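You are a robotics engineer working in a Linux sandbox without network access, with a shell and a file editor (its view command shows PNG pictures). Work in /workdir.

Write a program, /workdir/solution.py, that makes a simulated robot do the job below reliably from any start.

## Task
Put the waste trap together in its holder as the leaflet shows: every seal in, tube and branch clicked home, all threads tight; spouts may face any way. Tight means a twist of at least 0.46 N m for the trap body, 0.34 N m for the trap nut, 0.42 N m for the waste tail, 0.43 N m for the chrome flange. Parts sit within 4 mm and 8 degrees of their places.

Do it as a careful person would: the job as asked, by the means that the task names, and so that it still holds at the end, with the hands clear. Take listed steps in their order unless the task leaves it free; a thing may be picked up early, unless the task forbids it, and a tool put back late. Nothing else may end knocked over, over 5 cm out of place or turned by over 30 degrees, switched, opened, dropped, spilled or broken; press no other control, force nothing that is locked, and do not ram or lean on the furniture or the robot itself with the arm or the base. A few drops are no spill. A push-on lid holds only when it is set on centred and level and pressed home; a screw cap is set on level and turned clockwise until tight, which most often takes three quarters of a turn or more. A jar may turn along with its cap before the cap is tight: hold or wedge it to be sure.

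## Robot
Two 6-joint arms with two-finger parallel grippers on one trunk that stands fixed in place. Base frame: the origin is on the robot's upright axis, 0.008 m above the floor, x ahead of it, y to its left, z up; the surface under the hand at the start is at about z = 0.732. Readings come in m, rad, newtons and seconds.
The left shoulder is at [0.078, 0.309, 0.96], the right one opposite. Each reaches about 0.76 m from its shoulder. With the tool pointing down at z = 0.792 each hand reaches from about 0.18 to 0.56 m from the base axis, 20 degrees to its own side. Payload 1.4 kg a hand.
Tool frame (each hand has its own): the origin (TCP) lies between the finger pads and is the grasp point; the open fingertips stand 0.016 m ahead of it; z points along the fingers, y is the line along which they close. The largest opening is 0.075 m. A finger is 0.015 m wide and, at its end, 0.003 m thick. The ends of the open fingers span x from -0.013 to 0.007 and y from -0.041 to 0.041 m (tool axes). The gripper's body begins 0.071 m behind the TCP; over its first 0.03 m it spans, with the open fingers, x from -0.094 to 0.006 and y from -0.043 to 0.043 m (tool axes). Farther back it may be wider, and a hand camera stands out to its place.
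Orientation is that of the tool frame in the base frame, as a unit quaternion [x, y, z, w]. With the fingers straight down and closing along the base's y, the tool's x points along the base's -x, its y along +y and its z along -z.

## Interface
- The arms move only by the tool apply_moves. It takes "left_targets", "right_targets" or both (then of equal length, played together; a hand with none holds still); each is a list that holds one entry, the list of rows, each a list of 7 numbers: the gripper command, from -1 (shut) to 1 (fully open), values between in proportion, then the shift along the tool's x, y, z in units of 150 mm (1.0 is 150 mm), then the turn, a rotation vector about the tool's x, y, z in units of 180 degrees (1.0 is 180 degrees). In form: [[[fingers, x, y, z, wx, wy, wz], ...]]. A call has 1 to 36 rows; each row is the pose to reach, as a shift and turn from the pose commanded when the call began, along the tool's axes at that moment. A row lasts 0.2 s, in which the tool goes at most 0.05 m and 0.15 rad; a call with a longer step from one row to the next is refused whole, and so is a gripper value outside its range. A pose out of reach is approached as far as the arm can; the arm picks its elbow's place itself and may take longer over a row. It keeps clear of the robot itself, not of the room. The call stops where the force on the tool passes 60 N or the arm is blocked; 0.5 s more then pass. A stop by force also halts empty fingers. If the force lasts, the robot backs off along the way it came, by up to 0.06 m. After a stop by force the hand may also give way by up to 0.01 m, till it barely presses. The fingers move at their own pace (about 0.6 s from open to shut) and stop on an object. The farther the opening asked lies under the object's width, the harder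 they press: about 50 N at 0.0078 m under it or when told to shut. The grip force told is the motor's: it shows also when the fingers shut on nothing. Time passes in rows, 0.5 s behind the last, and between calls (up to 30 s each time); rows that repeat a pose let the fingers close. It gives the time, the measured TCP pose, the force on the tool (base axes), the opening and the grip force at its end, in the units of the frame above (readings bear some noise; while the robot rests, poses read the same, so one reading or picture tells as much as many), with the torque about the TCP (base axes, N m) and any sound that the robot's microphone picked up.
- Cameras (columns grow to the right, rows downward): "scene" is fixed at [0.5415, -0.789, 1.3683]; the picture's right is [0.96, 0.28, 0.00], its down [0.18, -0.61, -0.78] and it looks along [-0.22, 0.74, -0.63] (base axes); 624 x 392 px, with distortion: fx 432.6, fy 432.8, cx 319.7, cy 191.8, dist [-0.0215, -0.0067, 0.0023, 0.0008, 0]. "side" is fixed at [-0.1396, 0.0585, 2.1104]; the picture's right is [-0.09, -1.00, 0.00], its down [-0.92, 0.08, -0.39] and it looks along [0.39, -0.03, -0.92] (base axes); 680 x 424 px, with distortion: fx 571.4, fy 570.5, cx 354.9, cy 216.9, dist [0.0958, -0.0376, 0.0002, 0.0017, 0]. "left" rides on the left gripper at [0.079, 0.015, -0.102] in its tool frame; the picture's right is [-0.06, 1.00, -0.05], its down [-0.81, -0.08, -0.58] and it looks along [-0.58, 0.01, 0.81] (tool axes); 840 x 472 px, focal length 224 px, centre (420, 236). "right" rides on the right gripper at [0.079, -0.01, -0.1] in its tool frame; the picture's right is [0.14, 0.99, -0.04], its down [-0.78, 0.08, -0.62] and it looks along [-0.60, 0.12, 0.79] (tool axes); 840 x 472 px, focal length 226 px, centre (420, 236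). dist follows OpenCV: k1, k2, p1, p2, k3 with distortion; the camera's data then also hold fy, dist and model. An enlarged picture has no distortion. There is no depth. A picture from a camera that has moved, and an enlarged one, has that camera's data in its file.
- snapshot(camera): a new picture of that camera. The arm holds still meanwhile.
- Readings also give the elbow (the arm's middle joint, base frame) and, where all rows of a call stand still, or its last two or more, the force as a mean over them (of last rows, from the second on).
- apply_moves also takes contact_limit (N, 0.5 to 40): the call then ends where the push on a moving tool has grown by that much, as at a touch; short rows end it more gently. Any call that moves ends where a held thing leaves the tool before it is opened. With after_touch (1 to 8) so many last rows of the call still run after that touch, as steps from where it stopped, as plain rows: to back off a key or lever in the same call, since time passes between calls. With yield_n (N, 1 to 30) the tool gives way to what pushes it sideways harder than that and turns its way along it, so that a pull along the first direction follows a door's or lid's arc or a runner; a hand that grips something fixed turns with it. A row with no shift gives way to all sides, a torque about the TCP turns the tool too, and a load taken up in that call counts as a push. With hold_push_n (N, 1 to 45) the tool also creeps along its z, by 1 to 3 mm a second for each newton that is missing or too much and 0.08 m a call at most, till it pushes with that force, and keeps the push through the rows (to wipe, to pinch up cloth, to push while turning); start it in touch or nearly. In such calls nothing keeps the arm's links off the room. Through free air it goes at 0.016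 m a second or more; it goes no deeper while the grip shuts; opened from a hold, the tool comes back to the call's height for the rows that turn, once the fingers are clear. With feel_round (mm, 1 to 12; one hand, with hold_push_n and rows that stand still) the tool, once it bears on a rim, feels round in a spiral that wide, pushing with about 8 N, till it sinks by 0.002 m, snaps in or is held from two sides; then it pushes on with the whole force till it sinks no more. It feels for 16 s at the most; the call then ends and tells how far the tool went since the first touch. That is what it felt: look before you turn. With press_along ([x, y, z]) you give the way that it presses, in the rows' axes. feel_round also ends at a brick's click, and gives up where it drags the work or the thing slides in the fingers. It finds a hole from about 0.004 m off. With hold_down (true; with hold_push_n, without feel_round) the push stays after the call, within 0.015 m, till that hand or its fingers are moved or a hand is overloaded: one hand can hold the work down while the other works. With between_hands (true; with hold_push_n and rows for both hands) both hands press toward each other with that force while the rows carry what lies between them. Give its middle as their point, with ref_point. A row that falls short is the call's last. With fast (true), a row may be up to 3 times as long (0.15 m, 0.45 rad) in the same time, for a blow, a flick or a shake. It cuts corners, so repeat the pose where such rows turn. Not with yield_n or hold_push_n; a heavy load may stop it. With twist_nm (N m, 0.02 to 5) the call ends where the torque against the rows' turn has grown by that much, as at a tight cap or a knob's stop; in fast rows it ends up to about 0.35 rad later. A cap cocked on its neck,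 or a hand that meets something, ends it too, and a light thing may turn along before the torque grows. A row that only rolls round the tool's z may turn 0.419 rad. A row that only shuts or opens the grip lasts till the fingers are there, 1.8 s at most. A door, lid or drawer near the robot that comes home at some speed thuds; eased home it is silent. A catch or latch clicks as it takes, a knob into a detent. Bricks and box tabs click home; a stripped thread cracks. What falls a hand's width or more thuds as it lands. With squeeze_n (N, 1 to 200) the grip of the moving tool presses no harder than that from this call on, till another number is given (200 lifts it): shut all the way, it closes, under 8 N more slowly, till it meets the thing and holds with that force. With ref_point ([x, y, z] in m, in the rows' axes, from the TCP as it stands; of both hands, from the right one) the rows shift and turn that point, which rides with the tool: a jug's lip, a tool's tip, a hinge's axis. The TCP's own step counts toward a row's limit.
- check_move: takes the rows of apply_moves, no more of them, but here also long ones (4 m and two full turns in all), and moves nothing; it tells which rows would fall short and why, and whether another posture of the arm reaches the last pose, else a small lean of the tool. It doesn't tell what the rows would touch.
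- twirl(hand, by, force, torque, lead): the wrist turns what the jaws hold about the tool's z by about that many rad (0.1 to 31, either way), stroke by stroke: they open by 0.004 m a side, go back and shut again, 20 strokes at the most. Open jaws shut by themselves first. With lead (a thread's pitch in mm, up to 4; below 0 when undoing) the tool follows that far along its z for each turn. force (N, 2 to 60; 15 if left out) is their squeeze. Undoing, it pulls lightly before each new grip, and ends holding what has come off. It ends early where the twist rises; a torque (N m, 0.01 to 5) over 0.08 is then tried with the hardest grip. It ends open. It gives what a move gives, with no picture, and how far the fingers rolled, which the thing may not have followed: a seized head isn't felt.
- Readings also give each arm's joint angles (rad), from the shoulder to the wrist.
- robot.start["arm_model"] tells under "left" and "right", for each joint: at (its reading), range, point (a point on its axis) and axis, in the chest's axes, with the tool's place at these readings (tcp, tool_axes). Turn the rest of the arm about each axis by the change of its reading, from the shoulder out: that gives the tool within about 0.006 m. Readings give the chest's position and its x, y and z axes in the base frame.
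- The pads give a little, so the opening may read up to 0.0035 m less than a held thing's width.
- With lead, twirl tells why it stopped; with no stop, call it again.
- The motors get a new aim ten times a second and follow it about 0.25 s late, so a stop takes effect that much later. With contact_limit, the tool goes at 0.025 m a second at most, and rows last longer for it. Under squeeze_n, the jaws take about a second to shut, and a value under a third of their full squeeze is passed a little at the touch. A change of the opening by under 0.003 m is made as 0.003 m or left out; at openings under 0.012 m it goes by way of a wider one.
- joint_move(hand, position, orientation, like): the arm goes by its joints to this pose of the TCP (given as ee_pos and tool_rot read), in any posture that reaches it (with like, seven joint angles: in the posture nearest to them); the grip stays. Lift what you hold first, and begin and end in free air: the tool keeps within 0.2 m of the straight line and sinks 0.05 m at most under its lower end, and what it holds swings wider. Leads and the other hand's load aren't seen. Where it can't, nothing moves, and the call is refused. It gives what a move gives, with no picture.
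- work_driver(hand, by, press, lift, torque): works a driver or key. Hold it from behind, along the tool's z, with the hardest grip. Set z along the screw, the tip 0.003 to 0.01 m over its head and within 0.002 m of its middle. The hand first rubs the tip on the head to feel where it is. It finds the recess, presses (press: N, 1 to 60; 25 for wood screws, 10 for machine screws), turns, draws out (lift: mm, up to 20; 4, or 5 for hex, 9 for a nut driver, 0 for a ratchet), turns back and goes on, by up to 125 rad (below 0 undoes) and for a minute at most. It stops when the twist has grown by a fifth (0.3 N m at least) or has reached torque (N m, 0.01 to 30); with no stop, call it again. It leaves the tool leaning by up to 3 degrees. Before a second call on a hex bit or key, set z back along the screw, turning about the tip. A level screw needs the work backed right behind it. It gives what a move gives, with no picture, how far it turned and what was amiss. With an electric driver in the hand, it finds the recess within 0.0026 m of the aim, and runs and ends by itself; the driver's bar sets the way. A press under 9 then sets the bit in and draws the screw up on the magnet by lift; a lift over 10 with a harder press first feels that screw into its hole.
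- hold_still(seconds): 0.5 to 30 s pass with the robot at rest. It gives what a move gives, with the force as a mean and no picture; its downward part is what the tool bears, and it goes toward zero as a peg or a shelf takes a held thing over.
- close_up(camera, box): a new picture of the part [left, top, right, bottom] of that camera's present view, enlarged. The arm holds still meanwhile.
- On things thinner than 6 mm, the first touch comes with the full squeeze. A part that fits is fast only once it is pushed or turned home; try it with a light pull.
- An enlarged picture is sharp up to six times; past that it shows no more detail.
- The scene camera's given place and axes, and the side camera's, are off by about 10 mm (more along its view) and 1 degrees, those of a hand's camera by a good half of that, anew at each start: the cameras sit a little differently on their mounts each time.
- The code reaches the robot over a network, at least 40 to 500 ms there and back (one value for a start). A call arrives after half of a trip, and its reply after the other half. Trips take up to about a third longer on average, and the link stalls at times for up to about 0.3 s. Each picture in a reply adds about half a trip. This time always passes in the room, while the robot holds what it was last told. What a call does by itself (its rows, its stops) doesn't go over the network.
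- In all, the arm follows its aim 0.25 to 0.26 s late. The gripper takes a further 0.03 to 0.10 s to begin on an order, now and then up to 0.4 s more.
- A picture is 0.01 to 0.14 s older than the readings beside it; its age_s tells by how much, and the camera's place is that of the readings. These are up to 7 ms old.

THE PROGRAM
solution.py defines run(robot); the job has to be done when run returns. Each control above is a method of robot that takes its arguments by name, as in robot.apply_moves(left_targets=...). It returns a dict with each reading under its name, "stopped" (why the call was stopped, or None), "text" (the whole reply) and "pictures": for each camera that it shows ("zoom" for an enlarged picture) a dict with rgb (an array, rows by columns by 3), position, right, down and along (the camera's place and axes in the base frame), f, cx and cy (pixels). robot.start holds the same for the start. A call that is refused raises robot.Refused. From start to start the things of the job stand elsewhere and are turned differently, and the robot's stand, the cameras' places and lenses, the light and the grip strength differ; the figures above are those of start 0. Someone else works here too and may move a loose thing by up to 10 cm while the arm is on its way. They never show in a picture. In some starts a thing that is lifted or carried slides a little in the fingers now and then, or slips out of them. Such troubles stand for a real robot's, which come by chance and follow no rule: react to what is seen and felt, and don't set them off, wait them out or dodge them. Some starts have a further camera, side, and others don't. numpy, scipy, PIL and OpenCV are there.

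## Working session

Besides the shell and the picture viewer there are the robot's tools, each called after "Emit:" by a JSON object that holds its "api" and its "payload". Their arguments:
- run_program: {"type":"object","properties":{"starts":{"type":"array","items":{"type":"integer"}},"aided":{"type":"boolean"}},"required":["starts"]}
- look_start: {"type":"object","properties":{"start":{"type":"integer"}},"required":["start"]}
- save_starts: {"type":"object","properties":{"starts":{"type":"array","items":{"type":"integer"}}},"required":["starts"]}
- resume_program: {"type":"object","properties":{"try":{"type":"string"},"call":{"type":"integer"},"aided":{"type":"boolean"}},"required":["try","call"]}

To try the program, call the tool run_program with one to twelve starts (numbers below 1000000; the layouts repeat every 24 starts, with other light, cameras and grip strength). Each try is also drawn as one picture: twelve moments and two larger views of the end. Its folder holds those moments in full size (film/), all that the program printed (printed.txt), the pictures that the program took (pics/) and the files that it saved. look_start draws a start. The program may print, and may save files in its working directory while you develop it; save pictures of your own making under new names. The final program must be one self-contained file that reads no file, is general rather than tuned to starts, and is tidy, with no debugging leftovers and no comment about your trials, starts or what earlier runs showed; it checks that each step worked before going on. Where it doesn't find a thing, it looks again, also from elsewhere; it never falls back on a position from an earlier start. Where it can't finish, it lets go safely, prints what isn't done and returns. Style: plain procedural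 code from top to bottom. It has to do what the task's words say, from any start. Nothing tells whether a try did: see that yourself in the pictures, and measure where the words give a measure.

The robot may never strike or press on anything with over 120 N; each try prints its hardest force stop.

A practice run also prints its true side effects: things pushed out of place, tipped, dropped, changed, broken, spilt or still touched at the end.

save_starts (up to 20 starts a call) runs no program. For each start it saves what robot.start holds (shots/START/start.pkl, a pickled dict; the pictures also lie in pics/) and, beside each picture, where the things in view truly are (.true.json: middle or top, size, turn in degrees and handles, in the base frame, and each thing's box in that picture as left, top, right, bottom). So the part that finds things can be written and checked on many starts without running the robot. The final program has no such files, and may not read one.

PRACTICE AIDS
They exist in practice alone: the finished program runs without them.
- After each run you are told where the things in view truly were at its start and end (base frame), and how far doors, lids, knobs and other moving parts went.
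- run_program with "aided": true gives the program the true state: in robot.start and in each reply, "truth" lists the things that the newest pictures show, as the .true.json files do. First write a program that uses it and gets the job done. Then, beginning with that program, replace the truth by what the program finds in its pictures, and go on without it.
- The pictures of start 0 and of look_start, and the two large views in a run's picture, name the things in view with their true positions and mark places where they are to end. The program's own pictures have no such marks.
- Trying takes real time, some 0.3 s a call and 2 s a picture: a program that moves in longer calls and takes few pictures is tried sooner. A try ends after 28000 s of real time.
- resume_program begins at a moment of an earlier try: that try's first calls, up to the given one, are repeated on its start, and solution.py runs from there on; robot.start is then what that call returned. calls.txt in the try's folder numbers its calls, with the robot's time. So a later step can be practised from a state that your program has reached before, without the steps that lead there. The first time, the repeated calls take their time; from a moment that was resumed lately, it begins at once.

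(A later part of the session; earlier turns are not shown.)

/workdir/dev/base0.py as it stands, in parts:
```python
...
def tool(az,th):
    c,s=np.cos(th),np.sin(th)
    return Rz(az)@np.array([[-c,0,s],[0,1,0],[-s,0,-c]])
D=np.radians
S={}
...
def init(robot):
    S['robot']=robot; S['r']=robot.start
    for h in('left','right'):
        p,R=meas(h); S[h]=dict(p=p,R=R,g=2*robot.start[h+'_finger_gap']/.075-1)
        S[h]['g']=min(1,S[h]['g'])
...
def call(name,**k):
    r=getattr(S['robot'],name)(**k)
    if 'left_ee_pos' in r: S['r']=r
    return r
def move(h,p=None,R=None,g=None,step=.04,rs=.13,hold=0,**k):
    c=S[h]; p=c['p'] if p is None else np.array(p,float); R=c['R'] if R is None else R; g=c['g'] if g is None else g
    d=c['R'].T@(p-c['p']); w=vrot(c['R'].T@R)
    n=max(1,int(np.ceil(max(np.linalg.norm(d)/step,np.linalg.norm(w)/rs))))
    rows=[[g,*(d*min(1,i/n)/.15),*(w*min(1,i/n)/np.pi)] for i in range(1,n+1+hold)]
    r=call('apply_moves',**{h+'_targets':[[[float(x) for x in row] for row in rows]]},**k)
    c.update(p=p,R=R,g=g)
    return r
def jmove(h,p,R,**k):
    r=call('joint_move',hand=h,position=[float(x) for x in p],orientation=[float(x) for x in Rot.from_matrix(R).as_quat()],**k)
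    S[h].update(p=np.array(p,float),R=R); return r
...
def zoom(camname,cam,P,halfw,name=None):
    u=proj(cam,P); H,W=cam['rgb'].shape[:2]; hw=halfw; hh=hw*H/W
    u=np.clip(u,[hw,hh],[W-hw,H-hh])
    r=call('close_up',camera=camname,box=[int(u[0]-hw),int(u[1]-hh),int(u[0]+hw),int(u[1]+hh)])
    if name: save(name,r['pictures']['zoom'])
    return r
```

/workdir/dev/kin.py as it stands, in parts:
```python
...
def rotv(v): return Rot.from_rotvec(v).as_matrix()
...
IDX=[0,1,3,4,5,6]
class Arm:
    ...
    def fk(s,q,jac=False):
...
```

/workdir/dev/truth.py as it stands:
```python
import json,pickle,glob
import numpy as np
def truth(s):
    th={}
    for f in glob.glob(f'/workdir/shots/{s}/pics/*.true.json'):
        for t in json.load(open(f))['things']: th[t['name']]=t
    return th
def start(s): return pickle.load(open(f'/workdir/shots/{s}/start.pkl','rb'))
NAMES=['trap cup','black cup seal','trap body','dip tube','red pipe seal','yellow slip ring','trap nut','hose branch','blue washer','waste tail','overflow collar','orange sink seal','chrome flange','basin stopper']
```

Emit:
{"api": "run_program", "payload": {"starts": [0], "aided": true}}

```text
start 0: the program ran to its end; ended at 24 s after 27 calls; force stops 0; side effects: none; picture: runs/005_start0/film.png
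truly, at the start (base frame, m): black cup seal middle [0.354, 0.116, 0.753], turned -95.0 degrees; red pipe seal middle [0.469, 0.196, 0.753], turned -106.0 degrees; yellow slip ring middle [0.292, -0.231, 0.753], turned -83.0 degrees; blue washer middle [0.368, -0.338, 0.753], turned 91.0 degrees; overflow collar middle [0.471, -0.38, 0.753], turned -71.0 degrees; orange sink seal middle [0.379, 0.215, 0.754], turned -108.0 degrees; basin stopper middle [0.462, 0.126, 0.757], turned 157.0 degrees; trap body middle [0.453, -0.124, 0.775], turned -47.0 degrees; dip tube middle [0.563, 0.231, 0.759], turned -1.0 degrees; trap nut middle [0.309, -0.168, 0.755], turned -14.0 degrees; hose branch middle [0.526, 0.086, 0.771], turned -9.0 degrees; waste tail middle [0.463, 0.345, 0.764], turned -130.0 degrees; chrome flange middle [0.352, -0.079, 0.757], turned 10.0 degrees; trap cup middle [0.459, -0.029, 0.769], turned -101.0 degrees; green work board middle [0.417, -0.021, 0.745], turned -101.0 degrees; numbered head middle [0.643, 0.528, 0.841], turned -101.0 degrees
truly, at the end (base frame, m): black cup seal middle [0.354, 0.116, 0.753], turned -95.0 degrees; red pipe seal middle [0.469, 0.196, 0.753], turned -106.0 degrees; yellow slip ring middle [0.292, -0.231, 0.753], turned -83.0 degrees; blue washer middle [0.368, -0.338, 0.753], turned 91.0 degrees; overflow collar middle [0.471, -0.38, 0.753], turned -71.0 degrees; orange sink seal middle [0.379, 0.215, 0.754], turned -108.0 degrees; basin stopper middle [0.462, 0.126, 0.757], turned 157.0 degrees; trap body middle [0.453, -0.124, 0.775], turned -47.0 degrees; dip tube middle [0.563, 0.231, 0.759], turned -1.0 degrees; trap nut middle [0.309, -0.168, 0.755], turned -14.0 degrees; hose branch middle [0.526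, 0.086, 0.771], turned -9.0 degrees; waste tail middle [0.463, 0.345, 0.764], turned -130.0 degrees; chrome flange middle [0.352, -0.079, 0.757], turned 10.0 degrees; trap cup middle [0.459, -0.029, 0.769], turned -101.0 degrees; green work board middle [0.417, -0.021, 0.745], turned -101.0 degrees; numbered head middle [0.643, 0.528, 0.841], turned -101.0 degrees
, 0.04, -0.03] gap 0.0751 0.0 stop None
time_s: 1.9
left_ee_pos: [0.2875, 0.4306, 0.9689]
left_tool_rot: [-0.002, 1.0, 0.007, -0.003]
left_ft_force: [0.5, 0.1, 0.4]
left_ft_torque: [-0.01, 0.04, 0.0]
left_finger_gap: 0.0751
left_gripper_force: 0.0
left_joint angles: [-0.442, 0.113, 0.0, 1.751, 1.279, 1.587, -0.438]
left_elbow: [0.1049, 0.3209, 1.222]
right_ee_pos: [0.397, -0.2983, 0.93]
right_tool_rot: [0.001, 1.0, 0.001, -0.003]
right_ft_force: [-2.1, -0.2, -0.7]
right_ft_torque: [-0.01, 0.04, -0.03]
right_finger_gap: 0.0751
right_gripper_force: 0.0
right_joint angles: [0.003, 0.436, 0.0, 1.489, 1.222, 1.569, 0.005]
right_elbow: [0.1921, -0.3, 1.1988]
chest position: [-0.0, -0.0001, 0.96]
chest axes: [[1.0, 0.0, 0.0], [0.0, 1.0, 0.0], [0.0, 0.0, 1.0]]
   err [-0.2  0.2  0.5] [ 0.   -0.11 -0.11] 3.0 [-1.2, -0.3, -0.2]
   err [0.  0.3 0.7] [ 0.   -0.23 -0.11] 3.8 [-1.4, 0.4, -0.7]
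   err [0.2 0.2 0.7] [ 0.   -0.23 -0.11] 4.7 [-0.8, -0.7, 0.6]
jm right t 6.0 p [ 0.4002 -0.2989  0.9281] dp [ 0.2  1.1 -1.9] dr [0.08 0.57 0.81] F [1.6, 0.4, 0.3] T [0.02, 0.0, 0.04] gap 0.0751 0.1 stop None
   err [-0.6  0.5 -0.2] [ 0.08  0.24 -0.  ] 7.1 [0.6, 0.3, -1.3]
   err [ 0.3 -0.3  0.2] [ 0.   -0.16 -0.08] 8.1 [1.9, -0.6, 1.3]
   err [ 0.7 -0.2  0. ] [ 0.   -0.16 -0.16] 8.9 [1.2, 0.3, 0.9]
jm right t 10.7 p [ 0.3975 -0.3016  0.9306] dp [-2.5 -1.6  0.6] dr [ 0.04 -0.25 -0.78] F [-1.5, 0.4, 0.1] T [0.02, -0.04, -0.02] gap 0.0751 0.0 stop None
   err [0.2 1.  0.1] [0.   0.   0.21] 11.8 [-0.8, -0.1, 0.6]
   err [ 0.4  0.5 -0.1] [0.09 0.07 0.37] 12.6 [-1.2, -0.4, 0.1]
   err [ 0.5 -0.1  0. ] [0.   0.   0.21] 13.5 [-0.6, -0.1, 0.3]
jm right t 14.8 p [ 0.4012 -0.2994  0.929 ] dp [ 1.2  0.6 -1. ] dr [-0.23  0.38  0.28] F [0.4, -0.2, -0.3] T [-0.03, 0.01, 0.03] gap 0.0751 0.0 stop None
   err [ 0.1 -0.9  0.5] [ 0.   -0.24  0.  ] 15.8 [0.0, 0.0, 0.6]
   err [0.1 0.1 0.4] [ 0.   -0.24  0.  ] 16.7 [1.1, 0.3, -0.1]
   err [-1.1  0.1 -0.2] [-0.07  0.12 -0.15] 17.8 [0.9, -0.1, -0.1]
 right t 19.4 p [ 0.3989 -0.3001  0.9297] dp [ 0.3 -0.3 -0.4] dr [-0.18  0.02  0.18] F [-0.7, 0.1, 0.0] T [-0.01, -0.01, -0.02] gap 0.0751 0.0 stop None
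taken ['stopped', 'text', 'taken', 'truth', 'pictures']
 right t 21.5 p [ 0.3989 -0.3003  0.9297] dp [ 0.3 -0.5 -0.4] dr [-0.18  0.02  0.18] F [-1.3, -0.1, 0.9] T [-0.03, 0.02, -0.02] gap 0.0381 0.1 stop None
 right t 23.8 p [ 0.3989 -0.3004  0.9297] dp [ 0.3 -0.6 -0.4] dr [-0.18  0.02  0.18] F [-0.1, 0.0, -0.4] T [0.02, 0.03, -0.03] gap 0.0 38.9 stop None
```

```bash
cd /workdir/runs/005_start0 && head -24 printed.txt | cut -c1-200 | tail -8; ls pics | head -30; cat > /workdir/dev/mont.py <<'E'
import sys,cv2,numpy as np
# usage: mont.py out cols scale files...
out,cols,sc=sys.argv[1],int(sys.argv[2]),float(sys.argv[3]); ims=[cv2.imread(f) for f in sys.argv[4:]]
ims=[cv2.resize(i,None,fx=sc,fy=sc,interpolation=cv2.INTER_AREA) for i in ims]
H=max(i.shape[0] for i in ims);W=max(i.shape[1] for i in ims)
rows=-(-len(ims)//cols); g=np.zeros((rows*H,cols*W,3),np.uint8)
for k,(i,f) in enumerate(zip(ims,sys.argv[4:])):
    y,x=k//cols*H,k%cols*W; g[y:y+i.shape[0],x:x+i.shape[1]]=i
    cv2.putText(g,f.split('/')[-1][:-4],(x+3,y+14),0,.45,(255,0,255),1)
cv2.imwrite(out,g)
E
python3 /workdir/dev/mont.py /workdir/dev/a.png 2 1 g0.png g1.png g2.png g3.png; python3 /workdir/dev/mont.py /workdir/dev/b.png 2 0.8 h0.png h1.png h2.png
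```

```text
right_elbow: [0.13, -0.2819, 1.219]
right joints allow a turn about the tool's z of: [1.745, -2.443]
chest position: [-0.0, -0.0001, 0.96]
chest axes: [[1.0, 0.0, 0.0], [0.0, 1.0, 0.0], [0.0, 0.0, 1.0]]
['stopped', 'text', 'time_s', 'left_ee_pos', 'left_tool_rot', 'left_ft_force', 'left_ft_torque', 'left_finger_gap', 'left_gripper_force', 'left_joint angles', 'left_elbow', 'right_ee_pos', 'right_tool
 right t 0.8 p [ 0.3283 -0.2164  0.988 ] dp [-0.8  0.1 -2.7] dr [-0.11  0.23  0.  ] F [-1.6, -0.3, -0.9] T [-0.03, 0.03, 0.03] gap 0.0751 0.0 stop None
jm right t 1.9 p [ 0.397  -0.2983  0.93  ] dp [-3.   1.7  0. ] dr [ 0.11  0.34 -0.11] F [-2.1, -0.2, -0.7] T [-0.01, 0.04, -0.03] gap 0.0751 0.0 stop None
time_s: 1.9
000_left.json
000_left.png
000_right.json
000_right.png
000_scene.json
000_scene.png
000_side.json
000_side.png
003_zoom.json
003_zoom.png
009_zoom.json
009_zoom.png
014_zoom.json
014_zoom.png
020_zoom.json
020_zoom.png
026_right.json
026_right.png
028_right.json
028_right.png
031_right.json
031_right.png
```

View /workdir/dev/a.png

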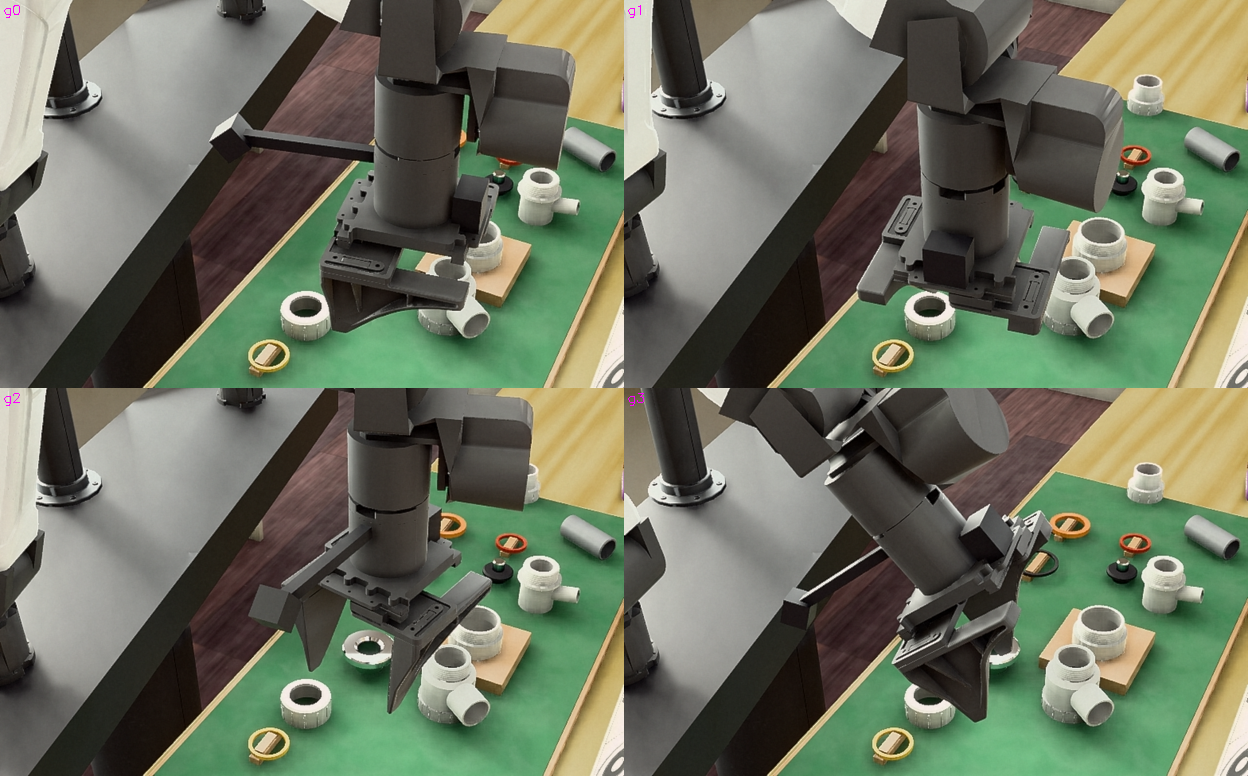

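View /workdir/dev/b.png

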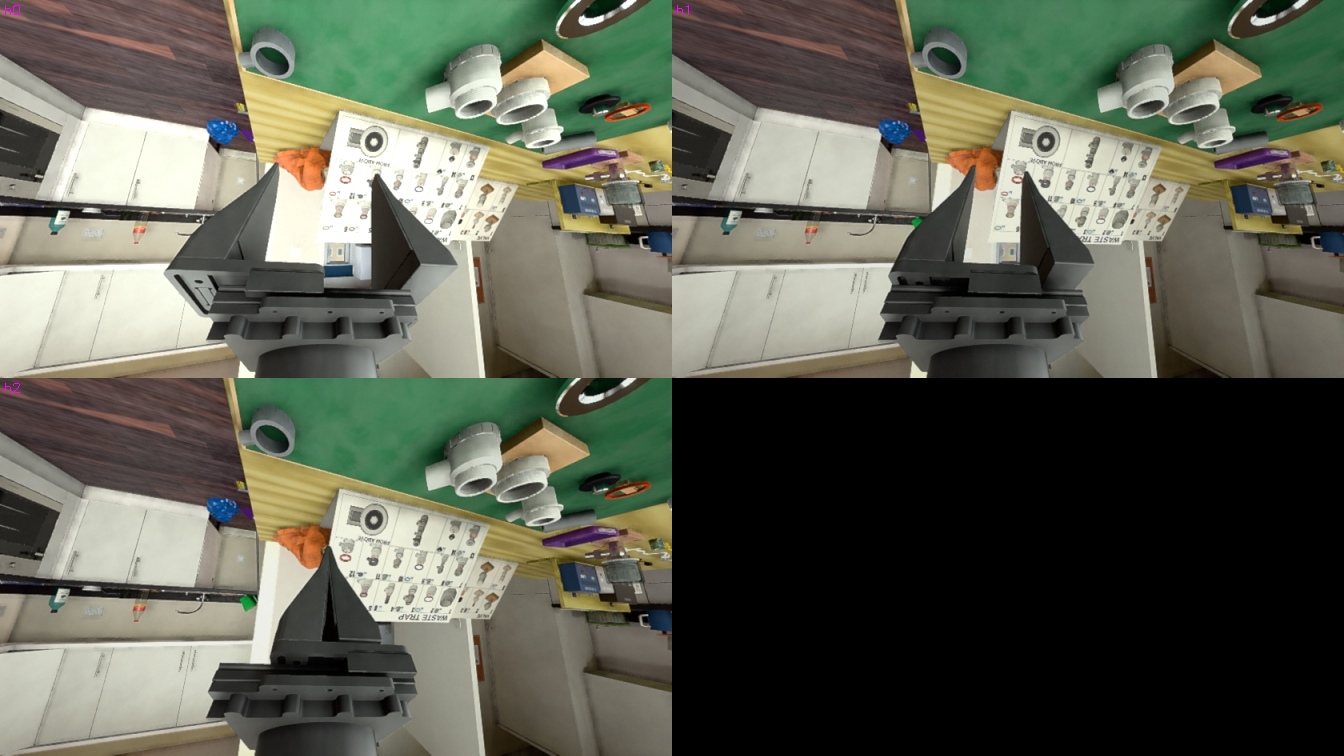

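```bash
cd /workdir && cat > dev/e2.py <<'E'
def run(robot):
    init(robot)
    sc=robot.start['pictures']['scene']
    rng=np.random.default_rng(1)
    data=[]
    for h,sg in(('right',-1),('left',1)):
        o='left' if h=='right' else 'right'
        jmove(o,[.25,-sg*.48,1.0],tool(0,0))
        n=0
        while n<22:
            p=np.array([rng.uniform(.3,.55),sg*rng.uniform(-.05,.35),rng.uniform(.88,1.0)])
            az0=np.arctan2(p[1]-sg*.3,p[0]-.06)
            R=tool(az0+rng.uniform(-1.3,1.3)*(1 if n%2 else .3),D(rng.uniform(-20,30)))
            try: r=jmove(h,p,R)
            except robot.Refused as e: continue
            n+=1
            r=call('hold_still',seconds=.5)
            s=call('snapshot',camera=h)
            data.append(dict(h=h,r={k:v for k,v in r.items() if k!='pictures'},pic=s['pictures'][h],truth=s['truth'],cmd=(p,R)))
        # side view of the fingers
        p=np.array([.40,sg*.2,.95]); v=np.array(sc['position'])-p; v/=np.linalg.norm(v)
        if h=='right':
            jmove(h,p,tool(0,0)); 
            pl=np.array([.40,.0,.93])
            for j,(az,th) in enumerate([(-90,30)]):
                jmove('left',pl+[0,-.02,0],tool(D(az),D(th)))
                for g in(1,-1):
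                    move(h,g=g,hold=3)
                    s=call('snapshot',camera='left'); 
                    z=zoom('left',s['pictures']['left'],p+[0,0,.03],130,f'side{g}')
                    data.append(dict(h='view',r=dict(S['r'],pictures=0),pic=z['pictures']['zoom']))
            move(h,g=1,hold=3)
            jmove('left',[.3,.3,1.0],tool(0,0))
    pickle.dump(data,open('data.pkl','wb'))
E
cat dev/base0.py dev/e2.py > solution.py
```

```text
(no output)
```

Emit:
{"api": "run_program", "payload": {"starts": [0,2], "aided": true}}

```text
start 0: the program ran to its end; ended at 133 s after 170 calls; force stops 0; side effects: none; picture: runs/006_start0/film.png
truly, at the start (base frame, m): black cup seal middle [0.354, 0.116, 0.753], turned -95.0 degrees; red pipe seal middle [0.469, 0.196, 0.753], turned -106.0 degrees; yellow slip ring middle [0.292, -0.231, 0.753], turned -83.0 degrees; blue washer middle [0.368, -0.338, 0.753], turned 91.0 degrees; overflow collar middle [0.471, -0.38, 0.753], turned -71.0 degrees; orange sink seal middle [0.379, 0.215, 0.754], turned -108.0 degrees; basin stopper middle [0.462, 0.126, 0.757], turned 157.0 degrees; trap body middle [0.453, -0.124, 0.775], turned -47.0 degrees; dip tube middle [0.563, 0.231, 0.759], turned -1.0 degrees; trap nut middle [0.309, -0.168, 0.755], turned -14.0 degrees; hose branch middle [0.526, 0.086, 0.771], turned -9.0 degrees; waste tail middle [0.463, 0.345, 0.764], turned -130.0 degrees; chrome flange middle [0.352, -0.079, 0.757], turned 10.0 degrees; trap cup middle [0.459, -0.029, 0.769], turned -101.0 degrees; green work board middle [0.417, -0.021, 0.745], turned -101.0 degrees; numbered head middle [0.643, 0.528, 0.841], turned -101.0 degrees
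truly, at the end (base frame, m): black cup seal middle [0.354, 0.116, 0.753], turned -95.0 degrees; red pipe seal middle [0.469, 0.196, 0.753], turned -106.0 degrees; yellow slip ring middle [0.292, -0.231, 0.753], turned -83.0 degrees; blue washer middle [0.368, -0.338, 0.753], turned 91.0 degrees; overflow collar middle [0.471, -0.38, 0.753], turned -71.0 degrees; orange sink seal middle [0.379, 0.215, 0.754], turned -108.0 degrees; basin stopper middle [0.462, 0.126, 0.757], turned 157.0 degrees; trap body middle [0.453, -0.124, 0.775], turned -47.0 degrees; dip tube middle [0.563, 0.231, 0.759], turned -1.0 degrees; trap nut middle [0.309, -0.168, 0.755], turned -14.0 degrees; hose branch middle [0.526, 0.086, 0.771], turned -9.0 degrees; waste tail middle [0.463, 0.345, 0.764], turned -130.0 degrees; chrome flange middle [0.352, -0.079, 0.757], turned 10.0 degrees; trap cup middle [0.459, -0.029, 0.769], turned -101.0 degrees; green work board middle [0.417, -0.021, 0.745], turned -101.0 degrees; leaflet middle [0.711, -0.079, 0.865], turned -100.0 degrees

start 2: the program ran to its end; ended at 122 s after 170 calls; force stops 0; side effects: none; picture: runs/006_start2/film.png
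truly, at the start (base frame, m): black cup seal middle [0.288, 0.15, 0.752], turned -68.0 degrees; red pipe seal middle [0.369, -0.192, 0.754], turned -83.0 degrees; yellow slip ring middle [0.361, 0.271, 0.752], turned 104.0 degrees; blue washer middle [0.485, -0.26, 0.752], turned 115.0 degrees; overflow collar middle [0.554, 0.019, 0.752], turned 3.0 degrees; orange sink seal middle [0.271, 0.249, 0.753], turned -65.0 degrees; basin stopper middle [0.346, 0.323, 0.756], turned 172.0 degrees; trap body middle [0.444, -0.068, 0.775], turned 38.0 degrees; dip tube middle [0.421, 0.227, 0.758], turned -69.0 degrees; trap nut middle [0.486, -0.149, 0.754], turned 29.0 degrees; hose branch middle [0.483, 0.36, 0.77], turned -131.0 degrees; waste tail middle [0.36, 0.169, 0.763], turned -79.0 degrees; chrome flange middle [0.284, 0.056, 0.756], turned 3.0 degrees; trap cup middle [0.447, 0.058, 0.768], turned -77.0 degrees; green work board middle [0.405, 0.049, 0.745], turned -77.0 degrees; leaflet middle [0.696, 0.074, 0.864], turned -78.0 degrees
truly, at the end (base frame, m): black cup seal middle [0.288, 0.15, 0.752], turned -68.0 degrees; red pipe seal middle [0.369, -0.192, 0.754], turned -83.0 degrees; yellow slip ring middle [0.361, 0.271, 0.752], turned 104.0 degrees; blue washer middle [0.485, -0.26, 0.752], turned 115.0 degrees; overflow collar middle [0.554, 0.019, 0.752], turned 3.0 degrees; orange sink seal middle [0.271, 0.249, 0.753], turned -65.0 degrees; basin stopper middle [0.346, 0.323, 0.756], turned 172.0 degrees; trap body middle [0.444, -0.068, 0.775], turned 38.0 degrees; dip tube middle [0.421, 0.227, 0.758], turned -69.0 degrees; trap nut middle [0.486, -0.149, 0.754], turned 29.0 degrees; hose branch middle [0.483, 0.36, 0.77], turned -131.0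 degrees; waste tail middle [0.36, 0.169, 0.763], turned -79.0 degrees; chrome flange middle [0.284, 0.056, 0.756], turned 3.0 degrees; trap cup middle [0.447, 0.058, 0.768], turned -77.0 degrees; green work board middle [0.405, 0.049, 0.745], turned -77.0 degrees; leaflet middle [0.696, 0.074, 0.864], turned -78.0 degrees
```

```bash
cd /workdir && cat > dev/an1.py <<'E'
import pickle,sys,numpy as np,cv2
from scipy.optimize import least_squares
from kin import *
np.set_printoptions(precision=2,suppress=True,linewidth=170)
def proj(cam,P,C,M):
    d=(P-C)@M
    return np.stack([cam['f']*d[:,0]/d[:,2]+cam['cx'],cam['f']*d[:,1]/d[:,2]+cam['cy']],-1)
a=np.linspace(0,2*np.pi,48,endpoint=False)
def circ(c,r,z): return np.stack([c[0]+r*np.cos(a),c[1]+r*np.sin(a),a*0+z],1)
def pts(t):
    c=t['centre'];r=t['size'][0]/2;z0,z1=t['foot_top_z'];n=t['name']
    if 'seal' in n or 'ring' in n or 'washer' in n: return np.vstack([circ(c,r,z0),circ(c,r,z1)])
    if n=='trap nut': return np.vstack([circ(c,r,z0),circ(c,r-.001,z1-.001)])
    if n=='waste tail': return np.vstack([circ(c,r,z0),circ(c,r,z0+.017),circ(c,.019,z1)])
    if n=='chrome flange': return np.vstack([circ(c,.015,z0),circ(c,r,z1-.001),circ(c,r,z1-.005)])
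    if n=='basin stopper': return np.vstack([circ(c,.012,z0),circ(c,r,z0+.012),circ(c,.007,z1)])
for run in sys.argv[1:]:
  data=pickle.load(open(run+'/data.pkl','rb')); out=[]
  for d in data:
    if d['h']=='view': continue
    cam=d['pic']; M0=Rot.from_matrix(np.array([cam['right'],cam['down'],cam['along']]).T).as_matrix(); C0=np.array(cam['position'])
    tr=d['truth']; tr=tr if isinstance(tr,list) else tr['things']
    T=[(pts(t),np.array(t['box'] if 'box' in t else t['boxes'][d['h']],float)) for t in tr if pts(t) is not None]
    def res(x):
        o=[]
        for P,b in T:
            u=proj(cam,P,C0+x[:3]/1000,rotv(np.radians(x[3:]))@M0); e=np.r_[u.min(0),u.max(0)]-b
            e*=np.array([b[0]>0,b[1]>0,b[2]<839,b[3]<471])
            o+=list(e)
        return np.r_[o,x[:3]/20,x[3:]/10]
    if len(T)<4: continue
    s=least_squares(res,np.zeros(6),loss='soft_l1'); s=least_squares(res,s.x,loss='cauchy',f_scale=.7)
    h=d['h'];p=np.array(d['r'][h+'_ee_pos']);R=Rot.from_quat(d['r'][h+'_tool_rot']).as_matrix()
    E=rotv(np.radians(s.x[3:])); dp=C0+s.x[:3]/1000+E@(p-C0)-p
    q=np.array(d['r'][h+'_joint angles'])[IDX]
    print(h[0],len(T),'q',q,'dTCP',np.round(dp*1000,1),'rot',s.x[3:],'tool',R.T@s.x[3:],'med %.2f'%np.median(np.abs(s.fun)))
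    out.append(dict(h=h,q=q,p=p,R=R,C0=C0,M0=M0,C=C0+s.x[:3]/1000,M=E@M0,n=len(T)))
  pickle.dump(out,open(run+'/poses.pkl','wb'))
E
cd dev; python3 -c "
import pickle; d=pickle.load(open('../runs/006_start0/data.pkl','rb')); print(d[0]['truth'][0])"; python3 an1.py ../runs/006_start0;  python3 mont.py a.png 2 1 ../runs/006_start0/side*.png
```

```text
{'name': 'black cup seal', 'centre': [0.354, 0.116, 0.753], 'size': [0.059, 0.059, 0.004], 'yaw': -95.0, 'tilt': 0, 'foot_top_z': [0.751, 0.755]}Traceback (most recent call last):
  File "/workdir/dev/an1.py", line 23, in <module>
    T=[(pts(t),np.array(t['box'] if 'box' in t else t['boxes'][d['h']],float)) for t in tr if pts(t) is not None]
                                                    ~^^^^^^^^^
KeyError: 'boxes'
```

View /workdir/dev/a.png

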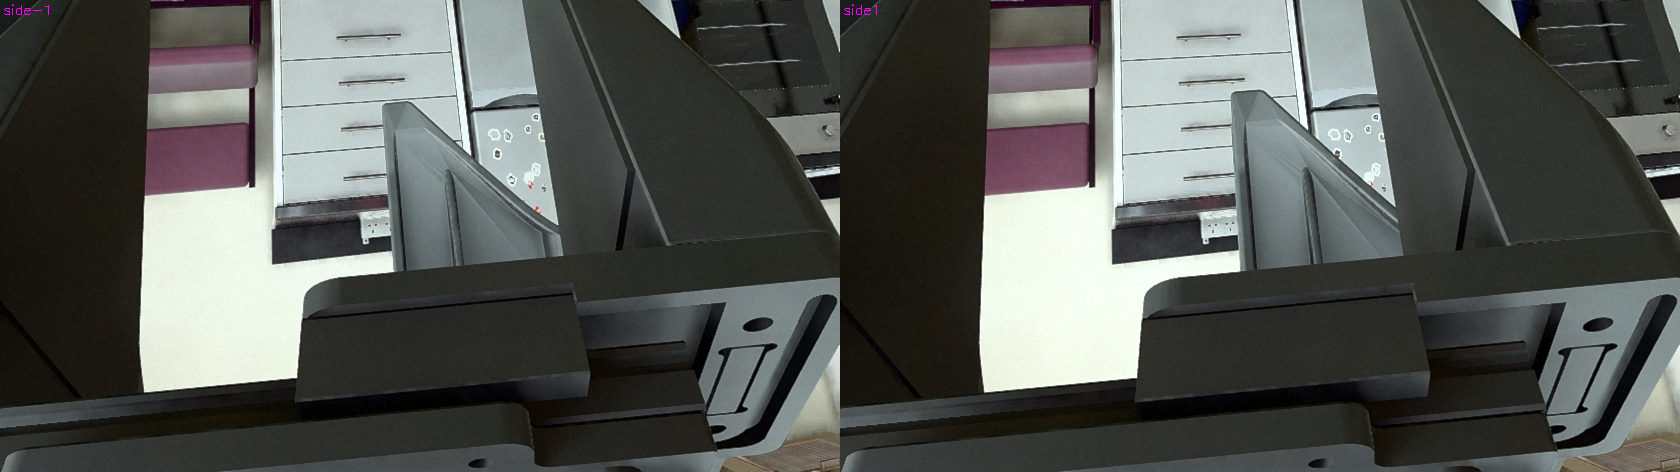

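```bash
cd /workdir/dev && cat > ba.py <<'E'
import pickle,sys,numpy as np,cv2,time
from kin import *
from truth import start
import scipy.sparse as sp
np.set_printoptions(precision=2,suppress=True,linewidth=170)
def camM(cam): return Rot.from_matrix(np.array([cam['right'],cam['down'],cam['along']]).T).as_matrix()
def tracks(data):
    sift=cv2.SIFT_create(1500,contrastThreshold=.02); F=[]
    for d in data:
        g=cv2.cvtColor(d['pic']['rgb'],cv2.COLOR_RGB2GRAY); m=np.full(g.shape,255,np.uint8)
        cv2.fillPoly(m,[np.array([[340,195],[480,195],[640,340],[600,472],[220,472],[180,340]])],0)
        k,de=sift.detectAndCompute(g,m); c=d['pic']
        u=np.array([x.pt for x in k])+.5-.25
        F.append((np.c_[(u-[c['cx'],c['cy']])/c['f'],np.ones(len(u))],de))
    bf=cv2.BFMatcher(); P=[]
    for i in range(len(data)):
        for j in range(i):
            m=[a for a,b in bf.knnMatch(F[i][1],F[j][1],k=2) if a.distance<.72*b.distance]
            if len(m)<25: continue
            a=F[i][0][[x.queryIdx for x in m]]; b=F[j][0][[x.trainIdx for x in m]]
            E,ok=cv2.findEssentialMat(a[:,:2],b[:,:2],np.eye(3),cv2.RANSAC,.999,1/225)
            if ok is None or ok.sum()<20: continue
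            ok=ok.ravel()>0; P.append((i,j,a[ok]/np.linalg.norm(a[ok],axis=1)[:,None],b[ok]/np.linalg.norm(b[ok],axis=1)[:,None]))
    return P
if __name__=='__main__':
  for run in sys.argv[1:]:
    data=[d for d in pickle.load(open(run+'/data.pkl','rb')) if d['h']!='view']
    t=time.time();P=tracks(data); print(len(P),sum(len(p[2]) for p in P),time.time()-t)
    pickle.dump(P,open(run+'/pairs.pkl','wb'))
E
python3 ba.py ../runs/006_start0 ../runs/006_start2
cat > ba2.py <<'E'
from ba import *
def epi(P,C,M):
    o=[]
    for i,j,a,b in P:
        t=C[j]-C[i]; t=t/np.linalg.norm(t); A=a@M[i].T; B=b@M[j].T
        na=np.cross(t,A); nb=np.cross(t,B)
        o.append((na*B).sum(1)/np.sqrt((na**2).sum(1)+(nb**2).sum(1)+1e-3)*225)
    return np.concatenate(o)
def gn(f,x,scales,prior):
    for sc in scales:
        r=f(x); J=np.array([(f(x+1e-3*e)-r)/1e-3 for e in np.eye(len(x))]).T
        w=1/(1+(r/sc)**2)
        H=J.T@(J*w[:,None])+np.diag(1/prior**2); x=x-np.linalg.solve(H,J.T@(w*r)+x/prior**2)
    r=f(x); return x,r,np.sqrt(np.diag(np.linalg.inv(H)))
if __name__=='__main__':
 for run in sys.argv[1:]:
    data=[d for d in pickle.load(open(run+'/data.pkl','rb')) if d['h']!='view']; P=pickle.load(open(run+'/pairs.pkl','rb'))
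    P=[(i,j,a[:40],b[:40]) for i,j,a,b in P]
    st=start(int(run.split('start')[1])); arms={h:Arm(st,h) for h in('left','right')}
    V=[]
    for d in data:
        h=d['h'];p=np.array(d['r'][h+'_ee_pos']);R=Rot.from_quat(d['r'][h+'_tool_rot']).as_matrix();q=np.array(d['r'][h+'_joint angles'])[IDX]
        pp,RR,J,PP=arms[h].fk(q,True)
        V.append((h,p,R,q,J,np.array(d['pic']['position']),camM(d['pic']),PP))
    def poses(x,mode):
        C=[];M=[];n=len(x)//2
        for h,p,R,q,J,C0,M0,PP in V:
            y=x[:n] if h=='left' else x[n:]
            dq=np.radians(y[:6])
            if n>12:
                lever=np.array([J[2,1]*1+.5*np.cross(J[3:,1],PP[2]-PP[1])[2],J[2,2],J[2,3],J[2,4]])
                dq=dq+np.r_[0,np.radians(y[12:16])*lever/.3,0]
            p1,R1=arms[h].fk(q+dq); p0,R0=arms[h].fk(q); E=R1@R0.T
            C.append(p1+E@(C0-p0+R@y[6:9]/1000)); M.append(E@rotv(R@np.radians(y[9:12]))@M0)
        return C,M
    for n in(12,16):
        prior=np.tile(np.r_[[3]*6,[5]*3,[1]*3,[2]*4][:n],2)
        x,r,sd=gn(lambda x:epi(P,*poses(x,0)),np.zeros(2*n),[10,5,3,2,1,.7,.5,.5],prior)
        print(run,n,'med',np.median(np.abs(r)));print(x[:n]);print(x[n:]);print('sd',sd[:n])
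    C,M=poses(x,0)
    def free(z):
        z=z.reshape(-1,6); return [c+y[:3]/1000 for c,y in zip(C,z)],[rotv(np.radians(y[3:]))@m for m,y in zip(M,z)]
    z,r,sd=gn(lambda z:epi(P,*free(z)),np.zeros(6*len(V)),[2,1,.5,.5],np.tile([3,3,3,1,1,1.],len(V)))
    print('free med',np.median(np.abs(r)),'rms dev',np.sqrt((z.reshape(-1,6)**2).mean(0)),'sd',np.median(sd.reshape(-1,6),0))
    pickle.dump(free(z),open(run+'/poses.pkl','wb'))
E
time python3 ba2.py ../runs/006_start0 ../runs/006_start2
```

```text
214 10250 55.29496955871582
223 12467 33.711557149887085
../runs/006_start0 12 med 0.4031812842285937
[  0.72   0.7    0.21  -2.1    0.79   1.51   4.42   4.5  -10.05  -0.33  -0.28  -0.49]
[-1.19  0.43 -0.01 -0.33 -1.46 -0.23  2.38  1.2  -6.78  0.35 -0.16  0.09]
sd [0.06 0.09 0.16 0.17 0.02 0.87 0.37 1.96 0.4  0.04 0.05 0.87]
../runs/006_start0 16 med 0.32938641960165105
[ 0.66 -1.29  0.52 -2.    0.72  1.61  2.89  4.05 -7.3  -0.41 -0.07 -0.42 -0.5  -0.87  0.92 -1.29]
[-0.92 -0.6   1.46 -0.3  -1.42 -0.19  1.92  1.53 -5.92  0.39 -0.05  0.09 -0.28  1.21 -1.93  1.34]
sd [0.07 0.27 0.3  0.18 0.03 0.87 0.4  1.96 0.78 0.05 0.06 0.87 0.07 0.25 0.36 0.33]
free med 0.130160053548474 rms dev [0.97 0.74 1.08 0.16 0.16 0.2 ] sd [1.19 1.59 1.46 0.18 0.21 0.16]
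../runs/006_start2 12 med 0.34011331515610027
[ -1.56   0.97  -0.4    1.99  -0.8   -2.02   4.35   2.99 -11.92   0.38  -0.3    0.27]
[  1.59   0.68  -0.14  -1.49   1.08   2.74  -0.7   -3.04 -12.06  -0.23   0.63   0.52]
sd [0.06 0.08 0.14 0.14 0.03 0.86 0.36 1.99 0.52 0.04 0.05 0.86]
../runs/006_start2 16 med 0.2826370767694823
[-1.37  0.2  -0.3   1.83 -0.83 -1.97  4.67  2.16 -6.09  0.25 -0.16  0.27 -0.21 -0.45 -0.37 -2.07]
[ 1.59 -0.59  0.58 -1.3   1.11  2.6  -0.45 -3.15 -5.63 -0.3   0.72  0.66 -0.36  0.12 -0.67 -0.66]
sd [0.08 0.23 0.3  0.15 0.03 0.86 0.41 2.   0.89 0.04 0.06 0.86 0.06 0.26 0.31 0.3 ]
free med 0.09792360309282715 rms dev [1.19 0.82 1.99 0.14 0.23 0.16] sd [1.25 1.68 1.33 0.17 0.21 0.15]
real	0m39.457s
user	0m43.090s
sys	0m0.199s
```

```bash
cd /workdir && mkdir -p src
cat > src/a_kin.py <<'E'
import cv2
import numpy as np
from scipy import ndimage
from scipy.spatial.transform import Rotation

MM = 0.001
DEG = np.pi / 180
UP = np.array([0.0, 0.0, 1.0])
HANDS = ("left", "right")
SIDE = {"left": 1, "right": -1}
FULL_GAP = 0.075

# Arm: swing, shoulder, elbow, wrist pitch, wrist yaw, roll (the same signs for both arms).
UPPER_ARM, FOREARM, ELBOW_KINK = 0.264, 0.2522, 0.2402
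WRIST_LINK, HAND_LINK, HAND_OFFSET = 0.074, 0.1664, 0.044
JOINT_LOW = np.array([-2.0, -1.536, 0.45, -1.536, -1.536, -2.059])
JOINT_HIGH = np.array([2.0, 2.059, 3.054, 1.536, 1.536, 2.059])

# What the program knows: the robot, its last reply, the hands, the board and the parts.
world = {}


# ---------------------------------------------------------------- geometry

def unit(v):
    return v / np.maximum(np.linalg.norm(v, axis=-1, keepdims=True), 1e-12)


def turn(vector):
    return Rotation.from_rotvec(vector).as_matrix()


def turn_vector(matrix):
    return Rotation.from_matrix(matrix).as_rotvec()


def heading(angle):
    return np.stack([np.cos(angle), np.sin(angle), 0.0 * angle], -1)


def tool_axes(azimuth, lean):
    """Tool axes with a level closing line; the fingers lean from straight down toward the azimuth."""
    azimuth, lean = np.broadcast_arrays(np.asarray(azimuth, float), np.asarray(lean, float))
    ahead, cos, sin = heading(azimuth), np.cos(lean)[..., None], np.sin(lean)[..., None]
    return np.stack([-cos * ahead - sin * UP, heading(azimuth + np.pi / 2), sin * ahead - cos * UP], -1)


def shoulder(hand):
    return np.array([0.06, 0.3 * SIDE[hand], 0.96])


def arm_at(hand, q):
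    """Tool position, tool axes, and the shoulder, elbow, wrist and hand joints' places."""
    swing, lift, bend, pitch, yaw, roll = np.moveaxis(np.asarray(q, float), -1, 0)
    out, across = heading(swing), heading(swing + np.pi / 2)

    def direction(angle):
        return np.sin(angle)[..., None] * out + np.cos(angle)[..., None] * UP

    root = shoulder(hand) + 0.02 * out
    elbow = root + UPPER_ARM * direction(lift)
    wrist = elbow + FOREARM * direction(lift + bend - ELBOW_KINK)
    link, level_x = direction(lift + bend + pitch), direction(lift + bend + pitch + np.pi / 2)
    knuckle = wrist + WRIST_LINK * link
    z = np.cos(yaw)[..., None] * link + np.sin(yaw)[..., None] * across
    x = np.cos(roll)[..., None] * level_x + np.sin(roll)[..., None] * np.cross(z, level_x)
    axes = np.stack([x, np.cross(z, x), z], -1)
    return knuckle + HAND_LINK * z + HAND_OFFSET * x, axes, np.stack([root, elbow, wrist, knuckle], -2)


def joints_for(hand, position, axes):
    x, z = axes[..., 0], axes[..., 2]
    knuckle = position - HAND_LINK * z - HAND_OFFSET * x - shoulder(hand)
    swing = np.arctan2(knuckle[..., 1], knuckle[..., 0])
    out, across = heading(swing), heading(swing + np.pi / 2)
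    yaw = np.arcsin(np.clip((z * across).sum(-1), -1, 1))
    link = np.arctan2((z * out).sum(-1), z[..., 2])
    link = np.where(link < -np.pi / 4, link + 2 * np.pi, link)
    far = (knuckle * out).sum(-1) - 0.02 - WRIST_LINK * np.sin(link)
    high = knuckle[..., 2] - WRIST_LINK * np.cos(link)
    bend = np.arccos(np.clip((far ** 2 + high ** 2 - UPPER_ARM ** 2 - FOREARM ** 2) / (2 * UPPER_ARM * FOREARM), -1, 1))
    lift = np.arctan2(far, high) - np.arctan2(FOREARM * np.sin(bend), UPPER_ARM + FOREARM * np.cos(bend))
    level_x = np.cos(link)[..., None] * out - np.sin(link)[..., None] * UP
    roll = np.arctan2((x * np.cross(z, level_x)).sum(-1), (x * level_x).sum(-1))
    return np.stack([swing, lift, bend + ELBOW_KINK, link - lift - bend - ELBOW_KINK, yaw, roll], -1)


def joint_room(q):
    """How far, in rad, the joint that is nearest to an end of its range is from it."""
    return np.minimum(q - JOINT_LOW, JOINT_HIGH - q).min(-1)
E
cat > dev/r2.py <<'E'
exec(open('/workdir/src/a_kin.py').read())
import pickle
np.set_printoptions(precision=3,suppress=True,linewidth=200)
data=[d for d in pickle.load(open('../runs/006_start0/data.pkl','rb')) if d['h']!='view']
E=[]
for d in data:
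    h=d['h'];p=np.array(d['r'][h+'_ee_pos']);R=Rotation.from_quat(d['r'][h+'_tool_rot']).as_matrix();q=np.array(d['r'][h+'_joint angles'])[[0,1,3,4,5,6]]
    s=SIDE[h]; qc=np.array([-s*q[0],q[1],q[2],q[3],s*(q[4]-np.pi/2),-s*q[5]])
    pp,RR,_=arm_at(h,qc); qq=joints_for(h,p,R); p2,R2,_=arm_at(h,qq)
    E.append(np.r_[R.T@(pp-p)*1000,qq-qc,np.linalg.norm(p2-p)*1000])
E=np.array(E);print(E.mean(0),'\n',E.std(0))
az=np.arange(-180,180,2)*DEG
for z in (0.76,0.85,0.99):
  print('z',z,'  azimuth ranges (deg) by lean')
  for d in (.2,.3,.4,.45,.5,.55,.6,.65,.7):
    row=[]
    for th in (-45,-30,0,15,30,45,60,75):
        p=shoulder('left')+[d,0,z-.96]; ok=joint_room(joints_for('left',p,tool_axes(az,th*DEG)))>.08
        a=np.round(az/DEG)[180//2:]; o=ok[180//2:]
        runs=[(int(a[s[0].start]),int(a[s[0].stop-1])) for s in ndimage.find_objects(ndimage.label(o)[0])]
        row.append('%3d:%-16s'%(th,','.join('%d-%d'%r for r in runs)))
    print('  %.2f'%d,''.join(row))
E
cd dev && python3 r2.py
```

```text
[ 0.12  -0.037  0.071  0.     0.    -0.001  0.    -0.    -0.     0.   ] 
 [0.232 0.203 0.23  0.001 0.001 0.002 0.001 0.001 0.001 0.   ]
z 0.76   azimuth ranges (deg) by lean
  0.20 -45:0-142           -30:0-138             0:0-124            15:0-112            30:14-98            45:44-82            60:46-64            75:40-48           
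  0.30 -45:40-134          -30:0-132             0:0-120            15:0-112            30:0-102            45:0-90             60:18-78            75:42-66           
  0.40 -45:72-126          -30:50-126            0:0-118            15:0-112            30:0-104            45:0-94             60:0-84             75:34-74           
  0.45 -45:82-124          -30:70-124            0:0-118            15:0-112            30:0-104            45:0-96             60:0-86             75:22-76           
  0.50 -45:94-122          -30:88-122            0:52-118           15:0-112            30:0-104            45:0-92             60:0-86             75:0-78            
  0.55 -45:106-120         -30:106-122           0:                 15:                 30:0-72             45:0-76             60:0-74             75:0-74            
  0.60 -45:118-120         -30:                  0:                 15:                 30:0-30             45:0-56             60:0-64             75:0-68            
  0.65 -45:                -30:                  0:                 15:                 30:                 45:0-30             60:0-50             75:0-56            
  0.70 -45:                -30:                  0:                 15:                 30:                 45:                 60:0-24             75:0-38            
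z 0.85   azimuth ranges (deg) by lean
  0.20 -45:0-142           -30:0-144             0:0-124            15:0-112            30:0-98             45:16-82            60:38-64            75:40-48           
  0.30 -45:58-134          -30:18-132            0:0-120            15:0-112            30:0-102            45:0-90             60:0-78             75:34-66           
  0.40 -45:80-126          -30:66-126            0:0-118            15:0-112            30:0-104            45:0-94             60:0-84             75:0-74            
  0.45 -45:88-124          -30:78-124            0:0-118            15:0-112            30:0-104            45:0-96             60:0-86             75:0-76            
  0.50 -45:96-122          -30:92-122            0:76-118           15:0-104            30:0-90             45:0-86             60:0-82             75:0-76            
  0.55 -45:108-120         -30:108-122           0:                 15:                 30:0-62             45:0-72             60:0-74             75:0-74            
  0.60 -45:120-120         -30:                  0:                 15:                 30:                 45:0-52             60:0-62             75:0-68            
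  0.65 -45:                -30:                  0:                 15:                 30:                 45:0-22             60:0-48             75:0-58            
  0.70 -45:                -30:                  0:                 15:                 30:                 45:                 60:0-22             75:0-42            
z 0.99   azimuth ranges (deg) by lean
  0.20 -45:102-152         -30:92-144            0:0-124            15:0-98             30:0-82             45:0-72             60:0-60             75:10-48           
  0.30 -45:94-134          -30:88-132            0:0-120            15:0-104            30:0-90             45:0-82             60:0-74             75:0-66            
  0.40 -45:98-126          -30:96-126            0:118-118          15:0-78             30:0-80             45:0-78             60:0-76             75:0-72            
  0.45 -45:102-124         -30:104-124           0:                 15:0-44             30:0-70             45:0-74             60:0-74             75:0-72            
  0.50 -45:108-122         -30:112-122           0:                 15:                 30:0-54             45:0-68             60:0-72             75:0-72            
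  0.55 -45:116-120         -30:                  0:                 15:                 30:                 45:0-52             60:0-64             75:0-68            
  0.60 -45:                -30:                  0:                 15:                 30:                 45:0-24             60:0-50             75:0-62            
  0.65 -45:                -30:                  0:                 15:                 30:                 45:                 60:0-32             75:0-50            
  0.70 -45:                -30:                  0:                 15:                 30:                 45:                 60:                 75:0-32            
```

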